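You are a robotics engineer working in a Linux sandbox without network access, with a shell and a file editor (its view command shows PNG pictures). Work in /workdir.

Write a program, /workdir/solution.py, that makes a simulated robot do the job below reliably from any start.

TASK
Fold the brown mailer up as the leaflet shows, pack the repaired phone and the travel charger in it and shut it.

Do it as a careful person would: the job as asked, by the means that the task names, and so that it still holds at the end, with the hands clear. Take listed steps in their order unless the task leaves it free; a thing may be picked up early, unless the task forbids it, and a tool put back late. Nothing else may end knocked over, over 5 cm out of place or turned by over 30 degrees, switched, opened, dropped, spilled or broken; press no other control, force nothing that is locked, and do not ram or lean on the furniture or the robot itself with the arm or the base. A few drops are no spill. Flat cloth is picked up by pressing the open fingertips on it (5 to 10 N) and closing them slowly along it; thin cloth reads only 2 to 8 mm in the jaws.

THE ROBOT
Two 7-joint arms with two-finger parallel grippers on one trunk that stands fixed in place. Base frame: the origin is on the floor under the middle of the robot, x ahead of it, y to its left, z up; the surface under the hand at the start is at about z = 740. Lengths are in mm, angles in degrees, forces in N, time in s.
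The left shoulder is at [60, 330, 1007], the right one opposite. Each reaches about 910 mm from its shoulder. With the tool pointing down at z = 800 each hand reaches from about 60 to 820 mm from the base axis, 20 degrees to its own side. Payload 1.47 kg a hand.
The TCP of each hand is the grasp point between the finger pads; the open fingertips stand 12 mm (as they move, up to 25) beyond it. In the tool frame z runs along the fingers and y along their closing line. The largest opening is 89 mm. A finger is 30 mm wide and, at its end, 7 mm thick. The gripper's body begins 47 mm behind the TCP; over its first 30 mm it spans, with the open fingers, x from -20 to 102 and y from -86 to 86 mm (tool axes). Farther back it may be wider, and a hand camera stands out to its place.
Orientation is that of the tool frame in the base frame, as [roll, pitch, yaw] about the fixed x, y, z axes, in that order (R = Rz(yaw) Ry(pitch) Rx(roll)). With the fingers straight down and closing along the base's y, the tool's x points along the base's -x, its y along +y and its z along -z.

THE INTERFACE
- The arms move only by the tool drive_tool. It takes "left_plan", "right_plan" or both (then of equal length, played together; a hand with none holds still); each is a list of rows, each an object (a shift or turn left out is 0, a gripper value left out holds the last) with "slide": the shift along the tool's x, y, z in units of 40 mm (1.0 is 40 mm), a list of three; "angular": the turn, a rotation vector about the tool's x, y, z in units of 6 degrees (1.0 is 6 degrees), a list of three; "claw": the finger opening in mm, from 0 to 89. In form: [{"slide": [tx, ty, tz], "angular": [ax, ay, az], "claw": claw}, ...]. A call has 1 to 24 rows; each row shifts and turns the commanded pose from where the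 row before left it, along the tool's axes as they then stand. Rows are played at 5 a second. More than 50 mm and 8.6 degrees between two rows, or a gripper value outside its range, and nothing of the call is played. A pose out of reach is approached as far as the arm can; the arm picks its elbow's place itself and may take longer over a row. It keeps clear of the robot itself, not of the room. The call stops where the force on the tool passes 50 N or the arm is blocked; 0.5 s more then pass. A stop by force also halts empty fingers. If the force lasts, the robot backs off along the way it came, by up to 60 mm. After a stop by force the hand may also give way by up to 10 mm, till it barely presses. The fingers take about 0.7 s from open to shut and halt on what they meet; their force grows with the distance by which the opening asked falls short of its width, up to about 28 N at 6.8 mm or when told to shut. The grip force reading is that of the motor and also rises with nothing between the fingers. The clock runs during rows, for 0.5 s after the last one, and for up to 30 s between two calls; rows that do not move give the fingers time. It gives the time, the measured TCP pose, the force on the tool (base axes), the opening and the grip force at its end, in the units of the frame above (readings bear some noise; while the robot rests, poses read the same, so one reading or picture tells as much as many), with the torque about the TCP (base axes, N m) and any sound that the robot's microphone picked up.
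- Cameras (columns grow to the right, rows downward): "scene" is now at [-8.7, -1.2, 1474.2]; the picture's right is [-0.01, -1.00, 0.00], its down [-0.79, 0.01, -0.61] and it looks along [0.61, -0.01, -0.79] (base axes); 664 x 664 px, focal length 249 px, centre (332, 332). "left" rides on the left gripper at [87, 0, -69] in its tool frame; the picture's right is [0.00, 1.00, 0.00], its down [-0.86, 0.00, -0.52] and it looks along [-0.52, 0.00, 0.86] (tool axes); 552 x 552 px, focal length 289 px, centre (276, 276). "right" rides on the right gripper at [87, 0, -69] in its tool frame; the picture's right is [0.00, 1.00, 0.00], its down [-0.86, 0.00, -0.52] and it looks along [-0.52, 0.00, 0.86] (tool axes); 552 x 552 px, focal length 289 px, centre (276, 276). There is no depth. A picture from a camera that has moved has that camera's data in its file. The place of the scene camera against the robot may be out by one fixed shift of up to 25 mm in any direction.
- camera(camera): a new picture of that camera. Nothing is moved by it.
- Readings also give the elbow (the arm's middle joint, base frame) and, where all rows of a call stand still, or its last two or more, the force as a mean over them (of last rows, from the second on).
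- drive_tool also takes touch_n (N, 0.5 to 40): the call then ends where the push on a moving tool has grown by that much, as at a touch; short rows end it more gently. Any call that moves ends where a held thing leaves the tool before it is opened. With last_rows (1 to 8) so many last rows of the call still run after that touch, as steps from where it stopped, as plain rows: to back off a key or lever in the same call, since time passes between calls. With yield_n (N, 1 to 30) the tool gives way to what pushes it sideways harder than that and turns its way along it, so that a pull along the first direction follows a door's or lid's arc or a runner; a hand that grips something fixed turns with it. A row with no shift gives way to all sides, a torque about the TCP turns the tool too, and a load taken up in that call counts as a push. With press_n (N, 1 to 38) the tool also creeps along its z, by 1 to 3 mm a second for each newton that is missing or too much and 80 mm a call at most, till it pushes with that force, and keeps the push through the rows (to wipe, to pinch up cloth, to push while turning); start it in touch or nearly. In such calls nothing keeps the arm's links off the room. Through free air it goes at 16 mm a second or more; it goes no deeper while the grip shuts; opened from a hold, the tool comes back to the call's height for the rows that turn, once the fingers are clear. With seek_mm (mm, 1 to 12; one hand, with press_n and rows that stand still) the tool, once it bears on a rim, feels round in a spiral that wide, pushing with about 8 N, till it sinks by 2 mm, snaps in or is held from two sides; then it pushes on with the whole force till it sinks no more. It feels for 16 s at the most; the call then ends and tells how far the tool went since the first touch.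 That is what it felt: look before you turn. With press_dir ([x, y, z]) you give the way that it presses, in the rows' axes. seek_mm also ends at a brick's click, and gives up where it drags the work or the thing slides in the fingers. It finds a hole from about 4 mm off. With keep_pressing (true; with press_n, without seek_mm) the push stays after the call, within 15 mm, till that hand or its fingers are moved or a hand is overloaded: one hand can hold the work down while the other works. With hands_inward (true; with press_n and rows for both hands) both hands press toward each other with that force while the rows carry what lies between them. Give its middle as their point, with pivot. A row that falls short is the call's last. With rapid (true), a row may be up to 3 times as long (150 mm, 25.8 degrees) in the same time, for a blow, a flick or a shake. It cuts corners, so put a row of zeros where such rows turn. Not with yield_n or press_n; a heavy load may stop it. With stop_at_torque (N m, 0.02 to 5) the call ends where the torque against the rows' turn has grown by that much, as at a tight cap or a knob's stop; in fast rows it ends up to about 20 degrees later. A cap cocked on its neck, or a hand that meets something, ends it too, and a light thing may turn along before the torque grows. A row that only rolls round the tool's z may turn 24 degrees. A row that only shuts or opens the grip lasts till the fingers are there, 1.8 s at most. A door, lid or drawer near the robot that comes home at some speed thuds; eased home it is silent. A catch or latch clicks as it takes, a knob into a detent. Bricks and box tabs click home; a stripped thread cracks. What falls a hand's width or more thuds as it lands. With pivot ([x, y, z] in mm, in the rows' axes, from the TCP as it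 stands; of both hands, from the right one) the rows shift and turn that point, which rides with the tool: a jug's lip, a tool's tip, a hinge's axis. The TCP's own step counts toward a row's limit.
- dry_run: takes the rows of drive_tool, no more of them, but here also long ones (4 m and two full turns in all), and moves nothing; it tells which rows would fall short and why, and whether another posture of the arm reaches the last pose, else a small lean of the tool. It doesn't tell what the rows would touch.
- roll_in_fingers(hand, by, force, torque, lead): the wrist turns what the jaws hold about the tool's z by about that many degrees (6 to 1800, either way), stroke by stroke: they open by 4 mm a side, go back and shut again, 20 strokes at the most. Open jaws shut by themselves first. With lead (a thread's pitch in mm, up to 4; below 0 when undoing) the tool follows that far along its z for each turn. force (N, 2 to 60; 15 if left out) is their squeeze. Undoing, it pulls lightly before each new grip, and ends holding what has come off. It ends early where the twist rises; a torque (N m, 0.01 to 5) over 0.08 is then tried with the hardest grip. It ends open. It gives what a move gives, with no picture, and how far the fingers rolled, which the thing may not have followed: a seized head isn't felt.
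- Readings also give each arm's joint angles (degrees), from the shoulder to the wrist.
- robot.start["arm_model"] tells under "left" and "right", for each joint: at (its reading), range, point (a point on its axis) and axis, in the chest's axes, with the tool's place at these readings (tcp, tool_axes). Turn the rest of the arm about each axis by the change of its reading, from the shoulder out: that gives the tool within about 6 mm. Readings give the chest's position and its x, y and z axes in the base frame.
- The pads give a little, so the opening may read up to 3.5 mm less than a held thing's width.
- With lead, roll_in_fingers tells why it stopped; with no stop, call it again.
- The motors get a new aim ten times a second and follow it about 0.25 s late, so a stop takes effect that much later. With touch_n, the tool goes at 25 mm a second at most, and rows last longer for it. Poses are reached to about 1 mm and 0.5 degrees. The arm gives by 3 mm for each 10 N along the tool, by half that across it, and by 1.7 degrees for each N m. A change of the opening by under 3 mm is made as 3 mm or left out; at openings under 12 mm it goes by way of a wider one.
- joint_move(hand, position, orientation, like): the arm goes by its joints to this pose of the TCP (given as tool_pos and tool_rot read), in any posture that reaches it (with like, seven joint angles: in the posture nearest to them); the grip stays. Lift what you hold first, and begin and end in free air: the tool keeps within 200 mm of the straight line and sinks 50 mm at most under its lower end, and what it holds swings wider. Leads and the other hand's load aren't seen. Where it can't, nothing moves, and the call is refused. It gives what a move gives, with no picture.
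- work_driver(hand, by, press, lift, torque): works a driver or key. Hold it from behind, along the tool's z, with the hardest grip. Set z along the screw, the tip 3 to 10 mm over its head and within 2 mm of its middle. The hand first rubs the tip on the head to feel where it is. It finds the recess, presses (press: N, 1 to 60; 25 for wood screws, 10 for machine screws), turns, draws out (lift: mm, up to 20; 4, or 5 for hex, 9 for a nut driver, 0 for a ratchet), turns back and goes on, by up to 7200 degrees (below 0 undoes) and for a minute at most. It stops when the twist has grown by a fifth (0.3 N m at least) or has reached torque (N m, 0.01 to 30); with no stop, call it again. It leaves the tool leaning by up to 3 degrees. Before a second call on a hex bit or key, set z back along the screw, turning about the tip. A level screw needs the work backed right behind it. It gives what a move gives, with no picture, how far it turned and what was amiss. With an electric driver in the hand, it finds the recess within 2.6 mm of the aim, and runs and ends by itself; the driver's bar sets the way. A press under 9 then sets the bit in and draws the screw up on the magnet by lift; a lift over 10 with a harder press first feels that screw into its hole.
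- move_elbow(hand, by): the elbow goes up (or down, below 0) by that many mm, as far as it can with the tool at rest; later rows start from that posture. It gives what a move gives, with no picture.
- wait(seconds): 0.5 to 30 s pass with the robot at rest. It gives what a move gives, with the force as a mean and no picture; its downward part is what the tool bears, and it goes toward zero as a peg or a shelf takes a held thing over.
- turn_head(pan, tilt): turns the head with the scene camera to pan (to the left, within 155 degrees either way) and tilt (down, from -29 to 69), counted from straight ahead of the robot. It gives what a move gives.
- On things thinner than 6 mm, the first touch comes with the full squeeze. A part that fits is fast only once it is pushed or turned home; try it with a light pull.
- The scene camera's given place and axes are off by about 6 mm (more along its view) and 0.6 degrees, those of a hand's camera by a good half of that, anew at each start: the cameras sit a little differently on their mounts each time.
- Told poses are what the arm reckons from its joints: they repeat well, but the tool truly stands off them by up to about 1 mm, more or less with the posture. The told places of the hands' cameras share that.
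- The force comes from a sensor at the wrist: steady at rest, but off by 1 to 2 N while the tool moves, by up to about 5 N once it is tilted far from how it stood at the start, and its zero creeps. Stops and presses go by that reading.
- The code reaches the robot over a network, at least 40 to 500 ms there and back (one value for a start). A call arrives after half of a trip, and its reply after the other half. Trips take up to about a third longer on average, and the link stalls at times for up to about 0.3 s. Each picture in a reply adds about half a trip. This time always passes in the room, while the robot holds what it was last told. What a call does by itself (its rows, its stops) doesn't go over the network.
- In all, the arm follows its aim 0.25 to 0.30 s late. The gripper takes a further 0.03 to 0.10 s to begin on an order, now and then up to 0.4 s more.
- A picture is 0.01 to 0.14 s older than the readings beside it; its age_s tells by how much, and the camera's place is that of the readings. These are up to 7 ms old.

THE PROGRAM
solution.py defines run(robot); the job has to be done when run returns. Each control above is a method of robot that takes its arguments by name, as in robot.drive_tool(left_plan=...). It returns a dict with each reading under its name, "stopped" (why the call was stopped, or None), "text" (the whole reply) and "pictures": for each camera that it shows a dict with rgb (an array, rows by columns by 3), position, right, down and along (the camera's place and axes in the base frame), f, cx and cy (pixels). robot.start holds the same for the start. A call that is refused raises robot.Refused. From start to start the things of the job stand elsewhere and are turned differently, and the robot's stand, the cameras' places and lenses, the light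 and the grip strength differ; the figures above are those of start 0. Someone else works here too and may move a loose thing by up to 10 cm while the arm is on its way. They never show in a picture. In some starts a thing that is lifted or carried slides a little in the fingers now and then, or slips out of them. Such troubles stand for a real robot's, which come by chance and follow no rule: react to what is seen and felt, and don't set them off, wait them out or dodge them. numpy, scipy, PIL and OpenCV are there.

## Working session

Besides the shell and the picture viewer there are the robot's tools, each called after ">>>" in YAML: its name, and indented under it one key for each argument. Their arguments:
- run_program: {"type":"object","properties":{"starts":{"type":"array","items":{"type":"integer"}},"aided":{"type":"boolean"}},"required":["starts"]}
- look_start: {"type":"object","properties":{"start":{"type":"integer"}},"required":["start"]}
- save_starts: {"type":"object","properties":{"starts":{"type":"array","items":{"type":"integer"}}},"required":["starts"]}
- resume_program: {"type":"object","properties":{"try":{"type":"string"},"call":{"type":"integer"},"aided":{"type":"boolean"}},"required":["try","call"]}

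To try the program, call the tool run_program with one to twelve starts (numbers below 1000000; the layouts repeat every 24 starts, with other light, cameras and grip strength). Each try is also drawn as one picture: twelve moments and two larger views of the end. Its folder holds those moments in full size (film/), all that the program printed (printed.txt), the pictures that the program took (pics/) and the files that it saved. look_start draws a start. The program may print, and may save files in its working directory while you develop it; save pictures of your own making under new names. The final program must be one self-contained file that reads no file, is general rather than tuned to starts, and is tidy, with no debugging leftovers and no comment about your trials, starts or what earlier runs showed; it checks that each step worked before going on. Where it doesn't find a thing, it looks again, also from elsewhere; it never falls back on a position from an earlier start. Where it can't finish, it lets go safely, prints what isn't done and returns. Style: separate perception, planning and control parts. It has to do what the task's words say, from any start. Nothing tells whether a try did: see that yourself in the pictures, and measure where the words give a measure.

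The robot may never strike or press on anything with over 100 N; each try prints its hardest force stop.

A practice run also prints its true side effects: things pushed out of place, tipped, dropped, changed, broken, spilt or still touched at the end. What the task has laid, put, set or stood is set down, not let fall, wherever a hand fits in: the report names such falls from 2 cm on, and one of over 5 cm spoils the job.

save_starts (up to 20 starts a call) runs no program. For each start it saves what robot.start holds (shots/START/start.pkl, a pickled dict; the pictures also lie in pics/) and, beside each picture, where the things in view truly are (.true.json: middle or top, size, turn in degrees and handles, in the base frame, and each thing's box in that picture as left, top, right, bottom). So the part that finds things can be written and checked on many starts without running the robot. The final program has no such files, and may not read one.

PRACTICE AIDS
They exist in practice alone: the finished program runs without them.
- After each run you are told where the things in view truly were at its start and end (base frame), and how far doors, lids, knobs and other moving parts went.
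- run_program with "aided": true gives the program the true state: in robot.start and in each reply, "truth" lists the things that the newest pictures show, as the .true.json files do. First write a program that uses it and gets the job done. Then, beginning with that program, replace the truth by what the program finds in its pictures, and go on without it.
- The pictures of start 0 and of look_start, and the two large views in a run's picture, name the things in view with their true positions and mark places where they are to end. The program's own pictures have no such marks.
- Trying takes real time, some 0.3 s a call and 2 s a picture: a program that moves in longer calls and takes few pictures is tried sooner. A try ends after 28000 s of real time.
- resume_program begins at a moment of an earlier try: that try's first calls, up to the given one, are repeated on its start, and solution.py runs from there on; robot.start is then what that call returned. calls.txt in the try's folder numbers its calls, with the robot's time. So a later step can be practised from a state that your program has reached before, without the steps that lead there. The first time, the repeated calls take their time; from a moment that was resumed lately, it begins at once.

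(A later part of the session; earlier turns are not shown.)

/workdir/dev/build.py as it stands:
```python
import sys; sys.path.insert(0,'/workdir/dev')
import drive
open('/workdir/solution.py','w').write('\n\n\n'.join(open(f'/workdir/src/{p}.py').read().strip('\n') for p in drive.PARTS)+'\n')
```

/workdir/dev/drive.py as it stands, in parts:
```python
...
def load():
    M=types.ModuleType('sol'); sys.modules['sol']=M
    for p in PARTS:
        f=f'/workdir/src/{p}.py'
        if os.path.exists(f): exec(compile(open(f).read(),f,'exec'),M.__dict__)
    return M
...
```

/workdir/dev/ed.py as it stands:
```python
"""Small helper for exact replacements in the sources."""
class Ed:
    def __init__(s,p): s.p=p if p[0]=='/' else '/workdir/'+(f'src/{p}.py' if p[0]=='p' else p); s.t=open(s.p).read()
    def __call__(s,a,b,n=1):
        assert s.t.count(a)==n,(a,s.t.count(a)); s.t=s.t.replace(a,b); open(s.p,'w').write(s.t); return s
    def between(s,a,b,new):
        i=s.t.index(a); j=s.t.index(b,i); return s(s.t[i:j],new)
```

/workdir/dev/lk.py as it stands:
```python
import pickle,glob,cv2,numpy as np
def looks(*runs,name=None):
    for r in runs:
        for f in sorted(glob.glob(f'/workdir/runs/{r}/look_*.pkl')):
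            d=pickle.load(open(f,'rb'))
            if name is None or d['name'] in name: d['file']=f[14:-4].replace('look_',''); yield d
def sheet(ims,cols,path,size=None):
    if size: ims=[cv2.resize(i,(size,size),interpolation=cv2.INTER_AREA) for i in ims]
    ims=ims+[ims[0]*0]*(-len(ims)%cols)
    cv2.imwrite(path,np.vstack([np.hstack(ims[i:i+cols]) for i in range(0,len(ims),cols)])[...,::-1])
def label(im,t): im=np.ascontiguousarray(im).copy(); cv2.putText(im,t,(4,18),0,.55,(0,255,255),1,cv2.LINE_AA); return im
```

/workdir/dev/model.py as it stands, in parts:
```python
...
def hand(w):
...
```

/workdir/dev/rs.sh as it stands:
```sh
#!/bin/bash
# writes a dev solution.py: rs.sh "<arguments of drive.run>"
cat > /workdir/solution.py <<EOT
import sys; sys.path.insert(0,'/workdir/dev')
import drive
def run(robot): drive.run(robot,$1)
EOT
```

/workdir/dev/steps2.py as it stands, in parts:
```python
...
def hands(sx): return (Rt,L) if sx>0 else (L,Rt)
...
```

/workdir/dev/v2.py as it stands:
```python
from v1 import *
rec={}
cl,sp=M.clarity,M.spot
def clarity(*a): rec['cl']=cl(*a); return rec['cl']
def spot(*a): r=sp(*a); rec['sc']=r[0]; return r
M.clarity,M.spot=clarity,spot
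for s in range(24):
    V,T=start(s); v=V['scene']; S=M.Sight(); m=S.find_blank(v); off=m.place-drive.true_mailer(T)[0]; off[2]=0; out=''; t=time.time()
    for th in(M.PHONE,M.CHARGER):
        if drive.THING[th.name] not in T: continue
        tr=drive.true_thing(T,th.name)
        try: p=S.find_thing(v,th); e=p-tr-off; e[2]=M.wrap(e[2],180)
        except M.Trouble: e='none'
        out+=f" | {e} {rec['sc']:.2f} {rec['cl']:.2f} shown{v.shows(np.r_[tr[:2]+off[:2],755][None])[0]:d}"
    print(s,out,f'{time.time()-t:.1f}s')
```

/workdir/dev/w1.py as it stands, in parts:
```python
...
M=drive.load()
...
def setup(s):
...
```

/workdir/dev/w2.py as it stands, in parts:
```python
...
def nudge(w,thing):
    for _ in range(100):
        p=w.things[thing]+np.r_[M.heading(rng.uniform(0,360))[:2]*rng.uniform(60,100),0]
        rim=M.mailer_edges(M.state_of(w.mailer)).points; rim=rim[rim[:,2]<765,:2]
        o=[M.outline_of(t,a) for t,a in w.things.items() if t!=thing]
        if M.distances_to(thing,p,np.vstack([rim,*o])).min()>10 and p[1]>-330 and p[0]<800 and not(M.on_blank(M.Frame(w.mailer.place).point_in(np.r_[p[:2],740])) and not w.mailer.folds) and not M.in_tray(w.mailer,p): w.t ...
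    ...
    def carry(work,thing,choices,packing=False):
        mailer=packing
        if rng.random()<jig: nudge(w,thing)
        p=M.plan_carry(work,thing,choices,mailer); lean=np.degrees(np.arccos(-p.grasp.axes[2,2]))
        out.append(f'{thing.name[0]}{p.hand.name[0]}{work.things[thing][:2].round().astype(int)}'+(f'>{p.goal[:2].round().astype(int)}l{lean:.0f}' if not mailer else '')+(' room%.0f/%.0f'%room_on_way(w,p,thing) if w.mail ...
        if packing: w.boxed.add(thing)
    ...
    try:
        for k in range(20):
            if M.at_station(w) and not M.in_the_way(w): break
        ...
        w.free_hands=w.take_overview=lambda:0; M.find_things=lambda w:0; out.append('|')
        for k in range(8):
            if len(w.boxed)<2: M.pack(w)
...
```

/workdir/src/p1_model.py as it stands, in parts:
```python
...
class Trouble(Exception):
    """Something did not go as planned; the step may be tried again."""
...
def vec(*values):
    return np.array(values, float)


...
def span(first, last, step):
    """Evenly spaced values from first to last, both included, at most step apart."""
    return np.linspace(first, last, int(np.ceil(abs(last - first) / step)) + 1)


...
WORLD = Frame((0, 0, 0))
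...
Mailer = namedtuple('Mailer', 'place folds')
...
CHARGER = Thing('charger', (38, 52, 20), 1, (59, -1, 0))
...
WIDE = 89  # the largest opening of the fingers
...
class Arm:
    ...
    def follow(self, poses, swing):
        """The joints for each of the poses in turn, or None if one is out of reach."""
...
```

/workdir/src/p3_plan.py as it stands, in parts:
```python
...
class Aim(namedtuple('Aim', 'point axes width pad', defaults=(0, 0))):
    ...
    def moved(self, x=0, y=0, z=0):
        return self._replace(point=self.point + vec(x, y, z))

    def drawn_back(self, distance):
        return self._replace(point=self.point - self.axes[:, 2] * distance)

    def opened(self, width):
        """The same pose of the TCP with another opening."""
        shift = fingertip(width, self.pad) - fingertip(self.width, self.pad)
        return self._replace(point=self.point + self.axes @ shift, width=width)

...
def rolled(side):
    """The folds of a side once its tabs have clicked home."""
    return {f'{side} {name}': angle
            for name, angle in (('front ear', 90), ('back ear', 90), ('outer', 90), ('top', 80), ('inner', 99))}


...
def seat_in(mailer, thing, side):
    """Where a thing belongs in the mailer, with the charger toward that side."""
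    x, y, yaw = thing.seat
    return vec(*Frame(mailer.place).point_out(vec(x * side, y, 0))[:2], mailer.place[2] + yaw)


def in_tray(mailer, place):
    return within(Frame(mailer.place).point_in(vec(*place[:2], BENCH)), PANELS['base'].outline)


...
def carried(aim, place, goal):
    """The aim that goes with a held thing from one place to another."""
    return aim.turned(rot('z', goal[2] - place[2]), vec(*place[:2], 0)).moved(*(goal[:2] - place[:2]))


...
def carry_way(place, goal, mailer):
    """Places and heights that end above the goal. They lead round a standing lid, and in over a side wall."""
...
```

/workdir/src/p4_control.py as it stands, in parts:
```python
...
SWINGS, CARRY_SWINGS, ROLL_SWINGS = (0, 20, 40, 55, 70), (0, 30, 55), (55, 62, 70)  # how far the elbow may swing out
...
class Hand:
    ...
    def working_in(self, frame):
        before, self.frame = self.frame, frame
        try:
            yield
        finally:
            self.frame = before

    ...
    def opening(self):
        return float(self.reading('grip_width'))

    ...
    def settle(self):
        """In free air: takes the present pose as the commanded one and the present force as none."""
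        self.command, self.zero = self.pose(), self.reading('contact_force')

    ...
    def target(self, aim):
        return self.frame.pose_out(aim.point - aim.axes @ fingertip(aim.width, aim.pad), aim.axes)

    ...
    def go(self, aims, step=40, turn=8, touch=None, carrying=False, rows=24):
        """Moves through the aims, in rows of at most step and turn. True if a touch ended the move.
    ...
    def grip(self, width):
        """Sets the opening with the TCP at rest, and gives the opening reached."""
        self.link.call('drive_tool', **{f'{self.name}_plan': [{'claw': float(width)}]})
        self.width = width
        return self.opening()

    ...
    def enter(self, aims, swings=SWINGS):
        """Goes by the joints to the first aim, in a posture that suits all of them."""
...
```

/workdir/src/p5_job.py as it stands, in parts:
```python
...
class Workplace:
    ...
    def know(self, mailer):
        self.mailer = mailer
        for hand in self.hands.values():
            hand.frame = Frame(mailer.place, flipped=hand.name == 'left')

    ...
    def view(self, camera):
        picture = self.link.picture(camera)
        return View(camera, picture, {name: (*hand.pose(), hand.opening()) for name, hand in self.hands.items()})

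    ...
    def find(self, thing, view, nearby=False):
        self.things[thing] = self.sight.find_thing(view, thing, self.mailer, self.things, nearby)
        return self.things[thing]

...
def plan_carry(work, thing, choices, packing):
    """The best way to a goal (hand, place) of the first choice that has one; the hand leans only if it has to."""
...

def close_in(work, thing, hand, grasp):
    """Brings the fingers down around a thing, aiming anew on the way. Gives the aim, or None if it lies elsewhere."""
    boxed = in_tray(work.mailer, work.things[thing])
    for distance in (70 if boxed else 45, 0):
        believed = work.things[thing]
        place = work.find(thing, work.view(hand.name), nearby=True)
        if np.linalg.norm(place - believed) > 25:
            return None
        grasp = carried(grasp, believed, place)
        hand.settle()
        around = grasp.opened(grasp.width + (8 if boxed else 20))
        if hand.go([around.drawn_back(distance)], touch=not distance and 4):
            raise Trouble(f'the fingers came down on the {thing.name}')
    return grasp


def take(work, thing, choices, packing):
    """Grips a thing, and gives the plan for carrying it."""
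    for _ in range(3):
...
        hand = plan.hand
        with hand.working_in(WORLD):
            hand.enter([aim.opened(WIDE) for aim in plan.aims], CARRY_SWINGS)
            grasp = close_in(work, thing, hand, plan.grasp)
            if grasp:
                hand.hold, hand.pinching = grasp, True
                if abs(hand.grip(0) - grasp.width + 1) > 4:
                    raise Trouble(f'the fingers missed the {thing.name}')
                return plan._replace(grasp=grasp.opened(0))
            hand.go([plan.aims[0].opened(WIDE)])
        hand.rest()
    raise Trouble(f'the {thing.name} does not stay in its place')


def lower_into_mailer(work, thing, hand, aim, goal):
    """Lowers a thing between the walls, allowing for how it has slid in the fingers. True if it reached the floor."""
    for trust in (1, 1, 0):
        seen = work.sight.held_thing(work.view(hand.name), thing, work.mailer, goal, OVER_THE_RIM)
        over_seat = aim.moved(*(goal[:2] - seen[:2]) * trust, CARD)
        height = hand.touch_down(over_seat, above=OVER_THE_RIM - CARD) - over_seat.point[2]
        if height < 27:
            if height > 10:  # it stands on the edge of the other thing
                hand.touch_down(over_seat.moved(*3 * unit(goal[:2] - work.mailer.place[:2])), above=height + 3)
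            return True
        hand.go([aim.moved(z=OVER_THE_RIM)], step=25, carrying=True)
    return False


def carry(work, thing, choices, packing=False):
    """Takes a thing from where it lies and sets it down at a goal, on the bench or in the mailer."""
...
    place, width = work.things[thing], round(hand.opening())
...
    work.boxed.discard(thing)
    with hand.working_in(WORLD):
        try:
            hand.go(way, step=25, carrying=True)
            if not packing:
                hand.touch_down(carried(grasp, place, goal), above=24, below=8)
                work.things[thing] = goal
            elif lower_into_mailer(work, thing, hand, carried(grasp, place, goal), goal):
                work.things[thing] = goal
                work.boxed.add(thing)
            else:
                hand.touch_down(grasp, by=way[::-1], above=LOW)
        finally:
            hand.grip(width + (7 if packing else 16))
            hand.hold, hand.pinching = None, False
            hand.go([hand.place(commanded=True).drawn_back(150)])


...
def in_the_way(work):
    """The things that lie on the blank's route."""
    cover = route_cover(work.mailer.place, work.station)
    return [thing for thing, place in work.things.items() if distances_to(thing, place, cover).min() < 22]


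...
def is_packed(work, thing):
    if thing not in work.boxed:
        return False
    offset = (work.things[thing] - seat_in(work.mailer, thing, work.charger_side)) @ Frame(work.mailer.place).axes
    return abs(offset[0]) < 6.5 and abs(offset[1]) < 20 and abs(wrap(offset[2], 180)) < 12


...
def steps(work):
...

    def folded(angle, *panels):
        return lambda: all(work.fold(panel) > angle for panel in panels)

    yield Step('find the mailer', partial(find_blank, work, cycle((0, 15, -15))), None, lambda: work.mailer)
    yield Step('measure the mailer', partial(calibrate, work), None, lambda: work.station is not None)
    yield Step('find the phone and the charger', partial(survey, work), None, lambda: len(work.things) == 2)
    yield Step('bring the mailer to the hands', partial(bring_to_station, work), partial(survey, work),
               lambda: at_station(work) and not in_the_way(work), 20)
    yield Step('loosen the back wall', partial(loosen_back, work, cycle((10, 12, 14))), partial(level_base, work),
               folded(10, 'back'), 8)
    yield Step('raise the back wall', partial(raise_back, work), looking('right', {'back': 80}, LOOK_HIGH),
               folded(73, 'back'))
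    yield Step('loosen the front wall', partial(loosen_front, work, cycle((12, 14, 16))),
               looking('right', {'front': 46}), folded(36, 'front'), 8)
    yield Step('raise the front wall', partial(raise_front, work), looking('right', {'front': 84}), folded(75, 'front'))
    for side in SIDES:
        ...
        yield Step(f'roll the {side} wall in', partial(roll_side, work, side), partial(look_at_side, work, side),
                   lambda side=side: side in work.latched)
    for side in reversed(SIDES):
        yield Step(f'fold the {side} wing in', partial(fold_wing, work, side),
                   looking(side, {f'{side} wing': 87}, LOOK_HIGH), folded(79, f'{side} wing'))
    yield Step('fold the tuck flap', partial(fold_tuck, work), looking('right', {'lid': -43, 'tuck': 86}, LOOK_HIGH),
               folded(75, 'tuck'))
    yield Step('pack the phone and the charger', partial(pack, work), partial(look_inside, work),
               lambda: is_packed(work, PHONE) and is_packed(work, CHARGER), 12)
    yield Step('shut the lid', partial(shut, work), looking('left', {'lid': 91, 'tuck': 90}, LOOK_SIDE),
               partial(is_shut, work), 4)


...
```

```bash
cd /workdir/dev; python - <<'E'
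from ed import Ed
p=Ed('p3_plan')
p("span(-150, 150, 30), span(-90, 270, 30)","span(-175, 175, 30), span(-90, 240, 30)")
E
cat > w4.py <<'E'
"""Upright packing over a grid of places: the joint margin of the chosen plan."""
from w1 import *
w=setup(9); w.know(M.Mailer(M.vec(462,0,-90),{**M.TRAY,**M.rolled('left'),**M.rolled('right'),'lid':-43,'tuck':86,'left wing':87,'right wing':87}))
rng=np.random.default_rng(int(sys.argv[1])); H=w.hands['right']; print(H.arm.low,H.arm.high)
for k in range(60):
    t=(M.PHONE,M.CHARGER)[k%2]; r=rng.uniform(600,720); y=rng.uniform(-340,-170); p=M.vec(60+np.sqrt(r*r-(y+330)**2),y,rng.uniform(-180,180))
    w.things={t:p}; seat=M.seat_in(w.mailer,t,1)
    try:
        pl=M.plan_carry(w,t,[[(h,seat) for h in w.hands.values()]],True)
        with pl.hand.working_in(M.WORLD): poses=[pl.hand.target(a) for a in pl.aims]
        best=max((np.minimum(q-H.arm.low,H.arm.high-q).min(),np.minimum(q-H.arm.low,H.arm.high-q).min(0).argmin()) for s in M.CARRY_SWINGS for q in [pl.hand.arm.follow(poses,s)] if q is not None)
        print(f'{r:.0f}',t.name,p.round(),f'c{pl.cost:.0f} margin {best[0]:.0f} j{best[1]}')
    except M.Trouble as e: print(f'{r:.0f}',t.name,p.round(),'NONE')
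E
python w4.py 0 | sort -n | cut -c1-100
```

```text
[-175. -116. -175.   -3. -175.  -95. -175.] [175. 118. 175. 181. 175. 178. 175.]
601 phone [ 659. -278. -152.] c44 margin 40 j3
602 charger [ 648. -202.  149.] c28 margin 45 j3
603 charger [ 653. -218. -174.] c53 margin 29 j6
605 phone [ 654. -216.   41.] c39 margin 40 j3
607 charger [ 665. -275.  -25.] c34 margin 45 j3
608 charger [ 653. -197. -156.] c48 margin 45 j3
610 phone [ 656. -198.  103.] c67 margin 40 j3
613 charger [ 665. -233.  154.] c32 margin 45 j3
615 charger [ 666. -226.   53.] c36 margin 45 j3
618 phone [ 658. -175.  140.] c40 margin 40 j3
621 charger [ 666. -193.   15.] c67 margin 45 j3
624 phone [ 666. -180.  -49.] c57 margin 40 j3
629 charger [ 673. -191. -159.] c71 margin 45 j3
635 charger [ 688. -240.   19.] c91 margin 45 j3
636 phone [ 693. -268. -170.] c57 margin 40 j3
637 charger [ 696. -294.  131.] c43 margin 45 j3
640 phone [ 700. -314.  -18.] c60 margin 40 j3
641 phone [ 698. -267.  168.] c57 margin 40 j3
643 charger [ 697. -243.  -64.] c45 margin 45 j3
649 phone [ 692. -185. -164.] c50 margin 40 j3
649 phone [ 708. -306. -147.] c62 margin 40 j3
650 charger [ 697. -201.   46.] c60 margin 29 j6
650 phone [ 700. -215.   76.] c104 margin 40 j3
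651 charger [ 704. -235.  178.] c57 margin 29 j6
653 phone [ 695. -178.   -0.] c51 margin 40 j3
658 phone [ 703. -189.  156.] c50 margin 40 j3
659 phone [ 700. -174.   99.] c103 margin 40 j3
660 charger [ 715. -250.  103.] c49 margin 45 j3
665 charger [ 721. -265.  155.] c38 margin 45 j3
667 charger [ 727. -296.  -93.] c54 margin 45 j3
670 charger [ 728. -289.   62.] c55 margin 40 j3
671 charger [ 718. -196. -128.] c51 margin 36 j6
671 phone [ 730. -283.  -39.] c54 margin 40 j3
673 phone [ 723. -216.   16.] c55 margin 40 j3
674 phone [ 732. -275.  179.] c61 margin 40 j3
676 phone [ 735. -294. -165.] c61 margin 40 j3
678 charger [ 737. -293.   73.] c53 margin 45 j3
683 phone [ 740. -274. -131.] c56 margin 40 j3
687 charger [ 742. -251.  -68.] c50 margin 45 j3
691 phone [ 747. -253.  154.] c57 margin 40 j3
696 charger [ 755. -301. -161.] c102 margin 44 j1
696 phone [ 741. -183.  -84.] c108 margin 40 j3
697 phone [ 752. -245.  -76.] c110 margin 40 j3
699 charger [ 755. -258.  -96.] c53 margin 43 j3
699 charger [ 756. -269.  119.] c50 margin 43 j3
703 phone [ 763. -334.   83.] c119 margin 40 j3
704 charger [ 746. -173.  165.] c40 margin 36 j6
706 phone [ 754. -202.   60.] c52 margin 32 j6
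706 phone [ 762. -253.  -56.] c86 margin 23 j6
707 charger [ 766. -301.   44.] c57 margin 37 j6
707 phone [ 766. -302. -135.] c61 margin 38 j3
711 phone [ 754. -175. -175.] NONE
712 charger [ 760. -201. -179.] NONE
712 charger [ 772. -320.   82.] NONE
713 phone [ 773. -318.  131.] NONE
714 phone [ 771. -262.   93.] NONE
715 charger [ 760. -183.   89.] NONE
715 phone [ 773. -277.   19.] NONE
718 charger [ 770. -223.   54.] NONE
719 charger [ 778. -286. -114.] NONE
```

```bash
cd /workdir; python - <<'E'
import json,glob
for s in range(24):
    T=json.load(open(glob.glob(f'shots/{s}/pics/*scene.true.json')[0]))
    T=T if isinstance(T,list) else T.get('things',T)
    if s==0: print([t['name'] for t in T if not t['name'].startswith('brown mailer ')])
    print(s,[(t['name'][:8],t.get('centre'),t.get('size'),t.get('yaw')) for t in T if 'leaf' in t['name'] or 'instr' in t['name']])
E
```

```text
['brown mailer', 'repaired phone', 'travel charger']
0 []
1 []
2 []
3 []
4 []
5 []
6 []
7 []
8 []
9 []
10 []
11 [('leaflet', [897.0, -229.0, 873.0], [420.0, 193.0, 265.0], -89.0)]
12 []
13 []
14 []
15 []
16 [('leaflet', [925.0, -264.0, 873.0], [420.0, 193.0, 265.0], -77.0)]
17 []
18 []
19 []
20 []
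21 []
22 []
23 []
```

```bash
cd /workdir/dev; python - <<'E'
from ed import Ed
j=Ed('p5_job')
j("for hand in work.hands.values()) > 680","for hand in work.hands.values()) > 640")
E
(python w2.py 1 0.5 $(seq 0 11) > o1.txt 2>&1 &  python w2.py 2 0.5 $(seq 12 23) > o2.txt 2>&1; wait); cat o1.txt o2.txt | sed 's/ c[0-9]*//g'
```

```text
0 pr[510 -195]>[505 -300]l0 d d d | pr[505 -300] room100/100r[711 -269] room100/44 3s
1 pr[500 -150]>[595 -255]l0r[638 -163]>[460 -285]l0 d d d d d | pr[551 -175] room35/32r[397 -266] room62/60 5s
2 pr[505 -152]>[610 -210]l0r[681 -76]>[670 -315]l0 d d d d | pr[511 -201] room49/49r[670 -315] room100/59 6s
3 pr[509 -77]>[610 -210]l0l[723 188]>[775 195]l18 d d d pr[663 -126]>[640 -210]l0 d |l[775 195]>[670 255]l18 room100/73 pr[575 -274] room100/47l[670 255] room90/45 13s
4 pr[668 -153]>[655 -210]l0 d d d d |r[741 -143]>[670 -300]l0 room43/31 pr[565 -216] room69/69r[752 -254] room100/38 3s
5 pr[718 -128]>[670 -225]l0r[526 -1]>[535 -285]l0 d d d d | pr[661 -165] room63/58r[535 -285] room100/60 5s
6 pr[682 -110]>[670 -240]l0r[586 -128]>[580 -210]l0 d d d d | pr[689 -156] room78/75r[580 -210] room27/23 5s
7 pr[558 -204]>[595 -240]l0r[439 -69]>[460 -285]l0 d d d d d | pr[550 -326] room100/100r[460 -285] room79/60 5s
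8 pr[458 -85]>[610 -210]l0r[714 -131]>[670 -315]l0 d d d d | pr[559 -159] room21/16r[670 -315] room100/49 6s
9 d |r[715 -140]>[610 -255]l0 room44/30 pr[761 -188]>[670 -345]l18 room100/100 pr[723 -302] room100/100r[582 -188] room26/24 3s
10 pr[514 -142]>[580 -240]l0r[747 -53]>[670 -255]l18 d d d d d | pr[580 -240] room100/100r[670 -255] room100/48 7s
11 pr[495 -155]>[610 -210]l0 d d d d |r[727 -194]>[670 -300]l0 room100/100 pr[610 -210] room78/73r[670 -300] room100/47 4s
12r[784 -27]>[610 -210]l32 d d d d | pr[699 -265]>[670 -330]l0 room100/100 pr[737 -306] room100/100r[610 -210] room60/57 11s
13 d d d d d |r[741 -281]>[550 -240]l0 room100/100 pr[651 -280] room100/100r[615 -298] room100/52 1s
14 pr[523 -145]>[565 -270]l0 d d d | pr[565 -270] room100/100r[586 -200] room64/40 3s
15 pr[648 -198]>[655 -210]l0 d d d d | pr[721 -263] room100/100r[540 -352] room100/59 2s
16 pr[468 -236]>[610 -225]l0r[646 -129]>[550 -300]l0 d d d d | pr[660 -189] room29/22r[550 -300] room100/51 4s
17 pr[743 -59]>[655 -210]l18 d d d d |r[799 -219]>[535 -240]l18 room100/95 pr[687 -151] room54/54r[535 -240] room86/60 6s
18r[755 -100]>[625 -210]l18 d d d d d | pr[785 -315]>[670 -315]l18 room100/100 pr[670 -315] room100/100r[625 -210] room82/37 6s
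19 pr[443 -127]>[595 -240]l0r[693 -82]>[505 -300]l0 d d d | pr[564 -316] room100/100r[477 -207] room54/45 5s
20 pr[584 -138]>[520 -300]l0 d d d d d | pr[503 -242] room90/90r[654 -297] room100/54 3s
21 pr[605 -180]>[610 -210]l0r[774 -177]>[670 -315]l18 d | pr[610 -210] room78/73r[754 -327] room100/57 9s
22 d d d d |r[744 -250]>[550 -255]l0 room100/70 pr[740 -279] room100/100r[550 -255] room70/57 1s
23 pr[596 -177]>[610 -210]l0r[734 -118]>[670 -300]l0 d d d d | pr[542 -232] room84/84r[766 -298] room100/46 5s
```

```bash
cd /workdir/dev; python - <<'E'
from ed import Ed
j=Ed('p5_job')
j.between("def close_in(","def lower_into_mailer(",'''def close_in(work, thing, hand, grasp):
    """Brings the fingers down around a thing, aiming anew on the way, and gives the last aim."""
    boxed = in_tray(work.mailer, work.things[thing])
    for distance in (70 if boxed else 45, 0):
        believed = work.things[thing]
        place = work.find(thing, work.view(hand.name), nearby=True)
        if np.linalg.norm(place - believed) > 25:
            raise Trouble(f'the {thing.name} has been moved')
        grasp = carried(grasp, believed, place)
        hand.settle()
        around = grasp.opened(grasp.width + (8 if boxed else 20))
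        if hand.go([around.drawn_back(distance)], touch=not distance and 4):
            raise Trouble(f'the fingers came down on the {thing.name}')
    return grasp


def take(work, thing, plan):
    """Grips a thing as planned, and gives the aim at which the hand holds it."""
    hand = plan.hand
    hand.enter([aim.opened(WIDE) for aim in plan.aims], CARRY_SWINGS)
    grasp = close_in(work, thing, hand, plan.grasp)
    hand.hold, hand.pinching = grasp, True
    if abs(hand.grip(0) - grasp.width + 1) > 4:
        raise Trouble(f'the fingers missed the {thing.name}')
    return grasp.opened(0)


''')
j('''    _, hand, grasp, goal, _ = take(work, thing, choices, packing)
    place, width = work.things[thing], round(hand.opening())
    way = [carried(grasp, place, stop).moved(z=height) for stop, height in carry_way(place, goal, work.mailer)]
    work.boxed.discard(thing)
    with hand.working_in(WORLD):
        try:
''','''    plan = plan_carry(work, thing, choices, packing)
    hand, goal = plan.hand, plan.goal
    with hand.working_in(WORLD):
        grasp = take(work, thing, plan)
        place, width = work.things[thing], round(hand.opening())
        way = [carried(grasp, place, stop).moved(z=height) for stop, height in carry_way(place, goal, work.mailer)]
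        work.boxed.discard(thing)
        try:
''')
j("is_packed(work, CHARGER), 12)","is_packed(work, CHARGER), 20)")
j("not in_the_way(work), 20)","not in_the_way(work), 24)")
w=Ed('dev/w2.py')
w("if rng.random()<jig: nudge(w,thing)","if rng.random()<jig: nudge(w,thing); out.append('~'); return")
w("for k in range(8):","for k in range(20):")
E
(python w2.py 3 0.4 $(seq 0 11) > o1.txt 2>&1 &  python w2.py 4 0.4 $(seq 12 23) > o2.txt 2>&1; wait); cat o1.txt o2.txt | sed -E 's/ c[0-9]+//g'; python smoke.py | tail -8
```

```text
0 ~ pr[518 -103]>[520 -300]l0 d d d | ~ ~ pl[385 -217] room69/69 cr[642 -246] room64/40 5s
1 pr[464 -83]>[595 -255]l0 cr[638 -163]>[460 -285]l0 d d d d d | ~ pr[579 -197] room61/55 ~ cr[423 -197] room13/13 5s
2 pr[485 -219]>[610 -225]l0 cr[681 -76]>[670 -315]l0 d d d d | ~ pr[683 -178]>[565 -240]l0 room86/81 ~ pr[516 -292] room100/100 cr[670 -315] room100/59 7s
3 ~ pr[551 -153]>[580 -240]l0 cl[723 188]>[775 195]l18 d d d d | cl[775 195]>[670 255]l18 room100/73 pr[580 -240] room69/37 cl[670 255] room90/45 15s
4 ~ d d d d | cr[818 -129]>[610 -240]l18 room100/83 ~ pr[761 -266]>[670 -330]l0 room100/100 ~ cr[610 -240]>[580 -240]l0 room100/100 pr[708 -249]>[670 -330]l0 room100/100 pr[670 -330] room100/100 ~ cr[620 -294] room96/53 7s
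5 pr[718 -128]>[670 -225]l0 cr[526 -1]>[535 -285]l0 d d d d | pr[670 -225] room100/100 cr[535 -285] room100/60 5s
6 pr[682 -110]>[670 -240]l0 ~ d d d d | pr[670 -240] room100/100 cr[568 -194] room12/7 4s
7 ~ cr[534 -80]>[640 -210]l0 d d d d d | pr[526 -272] room100/100 cr[640 -210] room88/37 5s
8 pr[458 -85]>[610 -210]l0 cr[714 -131]>[670 -315]l0 d d d d | ~ pr[545 -208] room63/63 cr[670 -315] room100/49 6s
9 d | cr[763 -177]>[610 -255]l18 room85/66 ~ ~ ~ pr[639 -70] room6/6 ~ cr[517 -283] room100/60 4s
10 pr[514 -142]>[580 -240]l0 cr[747 -53]>[670 -255]l18 d d d d d | pr[580 -240] room100/100 cr[670 -255] room100/48 7s
11 pr[495 -155]>[610 -210]l0 d d d d | cr[727 -194]>[670 -300]l0 room100/100 ~ ~ pl[471 -233] room81/81 cr[670 -300] room100/47 4s
12 cr[714 -73]>[610 -210]l0 d d d d | pr[699 -265]>[670 -330]l0 room100/100 pr[670 -330] room100/100 ~ cr[551 -257] room100/60 4s
13 d d d d d | ~ cr[778 -205]>[550 -240]l18 room100/100 pr[601 -320] room100/100 cr[550 -240] room38/35 3s
14 ~ pr[443 -144]>[535 -285]l0 d d d | pr[535 -285] room100/100 ~ cr[682 -111]>[670 -240]l0 room53/53 cr[670 -240] room100/52 5s
15 pr[648 -198]>[655 -210]l0 d d d d | ~ pr[727 -244]>[670 -240]l0 room100/100 pr[670 -240] room100/100 ~ ~ cr[601 -218] room84/38 3s
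16 pr[494 -167]>[610 -225]l0 ~ d d d d | cr[716 -170]>[490 -255]l0 room100/100 ~ pr[557 -173] room36/35 cr[490 -255] room100/48 5s
17 pr[668 -3]>[655 -210]l0 d d d d | cr[791 -143]>[535 -240]l18 room80/63 pr[655 -210] room84/81 ~ ~ ~ ~ cr[520 -273] room100/50 6s
18 cr[662 -112]>[625 -210]l0 d d d d d | pr[702 -280]>[670 -300]l0 room100/100 ~ pr[736 -244]>[670 -300]l0 room100/100 pr[670 -300] room100/100 cr[625 -210] room82/37 4s
19 pr[443 -127]>[595 -240]l0 cr[693 -82]>[505 -300]l0 d d d | ~ ~ ~ ~ pr[626 -244] room100/100 cr[505 -300] room100/54 5s
20 pr[584 -138]>[520 -300]l0 d d d d d | pr[520 -300] room100/100 ~ cr[636 -219] room40/35 3s
21 ~ pr[530 -164]>[595 -240]l0 cr[696 -123]>[520 -300]l0 d | ~ pr[674 -300] room100/100 ~ ~ cr[669 -291] room100/58 7s
22 d d d d | ~ ~ ~ ~ ~ cr[743 -281]>[550 -255]l0 room100/80 pr[657 -266] room100/100 ~ cr[610 -308] room100/59 2s
23 pr[535 -122]>[610 -210]l0 cr[734 -118]>[670 -300]l0 d d d d | pr[610 -210] room78/73 ~ cr[574 -318] room100/58 6s
undefined: []
12 35 Traceback (most recent call last):
  File "/workdir/dev/smoke.py", line 44, in <module>
    try: f()
         ~^^
  File "/workdir/src/p5_job.py", line 133, in survey
    find_things(work)
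    ~~~~~~~~~~~^^^^^^
  File "/workdir/src/p5_job.py", line 127, in find_things
    search(partial(work.find, thing), bench_views(work))
    ~~~~~~^^^^^^^^^^^^^^^^^^^^^^^^^^^^^^^^^^^^^^^^^^^^^^
  File "/workdir/src/p5_job.py", line 9, in search
    return find(view)
  File "/workdir/src/p5_job.py", line 69, in find
    self.things[thing] = self.sight.find_thing(view, thing, self.mailer, self.things, nearby)
                         ~~~~~~~~~~~~~~~~~~~~~^^^^^^^^^^^^^^^^^^^^^^^^^^^^^^^^^^^^^^^^^^^^^^^
TypeError: Sight.__getattr__.<locals>.<lambda>() takes from 3 to 4 positional arguments but 5 were given
```

```bash
cd /workdir/dev; python - <<'E'
from ed import Ed
j=Ed('p5_job')
j('''    hands = [hand for hand in work.hands.values()
             if not work.mailer.folds or hand.arm.outward * (place[1] - work.mailer.place[1]) >= 0]
    carry(work, thing, [[(hand, spot) for hand in hands
''','''    carry(work, thing, [[(hand, spot) for hand in hands_for(work, place)
''')
j(", in easy reach if there is room, and not across a standing mailer.",", in easy reach if there is room.")
j('''def park(work''','''def hands_for(work, place):
    """The hands that may take a thing from a place; none reaches across the standing mailer."""
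    if not work.mailer.folds or in_tray(work.mailer, place):
        return list(work.hands.values())
    return [work.hands['left' if place[1] > work.mailer.place[1] else 'right']]


def park(work''')
j("[[(hand, seat) for hand in work.hands.values()]]","[[(hand, seat) for hand in hands_for(work, work.things[thing])]]")
w=Ed('dev/w4.py')
w("r=rng.uniform(600,720); y=rng.uniform(-340,-170); p=M.vec(60+np.sqrt(r*r-(y+330)**2),y,","r=rng.uniform(340,560); y=rng.uniform(-350,-170); p=M.vec(r,y,")
w("for h in w.hands.values()]]","for h in [H]]]")
E
python w4.py 0 | sort -n | awk '/NONE/ || $(NF-1)<25' | cut -c1-100; sed -n 20,50p smoke.py
```

```text
342 phone [ 342. -284. -152.] c102 margin 16 j6
344 charger [ 344. -204.  149.] c67 margin 24 j3
346 charger [ 346. -221. -174.] c67 margin 24 j3
349 phone [ 349. -218.   41.] c93 margin 19 j3
353 charger [ 353. -281.  -25.] c73 margin 24 j3
358 phone [ 358. -200.  103.] c84 margin 21 j3
373 phone [ 373. -175.  140.] c71 margin 23 j3
            p,R=np.array(s.r[h+'_tool_pos']),Ro.from_euler('xyz',s.r[h+'_tool_rot'],degrees=True); rows=k.get(h+'_plan',[]); assert len(rows)<=24
            for row in rows:
                d=np.array(row.get('slide',[0,0,0]))*40; assert np.linalg.norm(d)<=50
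                p=p+R.apply(d); R=R*Ro.from_rotvec(np.array(row.get('angular',[0,0,0]))*6,degrees=True)
                if 'claw' in row: assert 0<=row['claw']<=89; s.r[h+'_grip_width']=row['claw'] or s.held
            s.r[h+'_tool_pos'],s.r[h+'_tool_rot']=p,R.as_euler('xyz',degrees=True)
        return s.reply('as was asked' if touch_n and touch_n<=2 else None)
    def joint_move(s,hand,position,orientation,like): s.r={**s.r,hand+'_tool_pos':position,hand+'_tool_rot':orientation}; return s.reply()
    def camera(s,camera): return s.reply()
    def wait(s,seconds): return s.reply()
    def turn_head(s,pan,tilt): return s.reply()
class Sight:
    def __getattr__(s,n):
        if n=='find_thing': return lambda v,t,m,near=None: M.vec(*{'phone':(600,-220,30),'charger':(520,-300,10)}[t.name]) if near is None else near
        if n=='clutter': return lambda v:np.array([[400.,-420]])
        if n=='follow_mailer': return lambda v,m,ex:m._replace(folds={**m.folds,**ex})
        if n=='bench_edge': return lambda v:300
        if n=='held_thing': return lambda v,t,m,near,*a:near
        return lambda *a,**k: w.mailer
M.Hand.check_hold=lambda s:None; M.Sight=Sight; M.View=lambda *a:a; M.Link.picture=lambda s,c:None
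r=Robot(); w=M.Workplace(r); w.know(M.Mailer(M.vec(500,130,20),{}))
for st in M.steps(w):
    n=r.n; r.held=49 if 'phone' in st.words else 52 if 'charger' in st.words else 45 if 'bring' in st.words else 2.7
    for f in filter(None,(st.do,st.check,st.done)):
        try: f()
        except M.Trouble as e: print('  trouble in',st.words,':',e)
    F=dict(w.mailer.folds)
    for key,d in {'loosen the back':{'back':28},'raise the back':{'back':82},'loosen the front':{'front':50},'raise the front':{'front':84},'tuck':{'lid':-40,'tuck':84}}.items():
        if key in st.words: F.update(d)
    if 'roll' in st.words: w.latched.add(st.words.split()[2])
    w.know(M.Mailer(M.vec(455,3,-89),F) if 'find' not in st.words and 'measure' not in st.words else w.mailer); print(r.n-n,end=' ')
```

```bash
cd /workdir/dev; python - <<'E'
from ed import Ed
s=Ed('dev/smoke.py')
s("lambda v,t,m,near=None: M.vec(*{'phone':(600,-220,30),'charger':(520,-300,10)}[t.name]) if near is None else near","lambda v,t,m,known,nearby=False: known.get(t,M.vec(*{'phone':(600,-220,30),'charger':(760,-200,10)}[t.name]))")
E
python smoke.py | tail -8; python build.py; cd ..; awk 'length>120' solution.py; python -m pyflakes solution.py 2>&1 | head; cp solution.py keep/v2.py; dev/rs.sh ""
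```

```text
undefined: []
12 35 0 12   trouble in loosen the back wall : the finger did not find the edge of the card
53 54   trouble in loosen the front wall : the finger did not find the edge of the card
42 19 43 38 17 71 61 38 43 35 34 40 = 647
python3.13: No module named pyflakes
```

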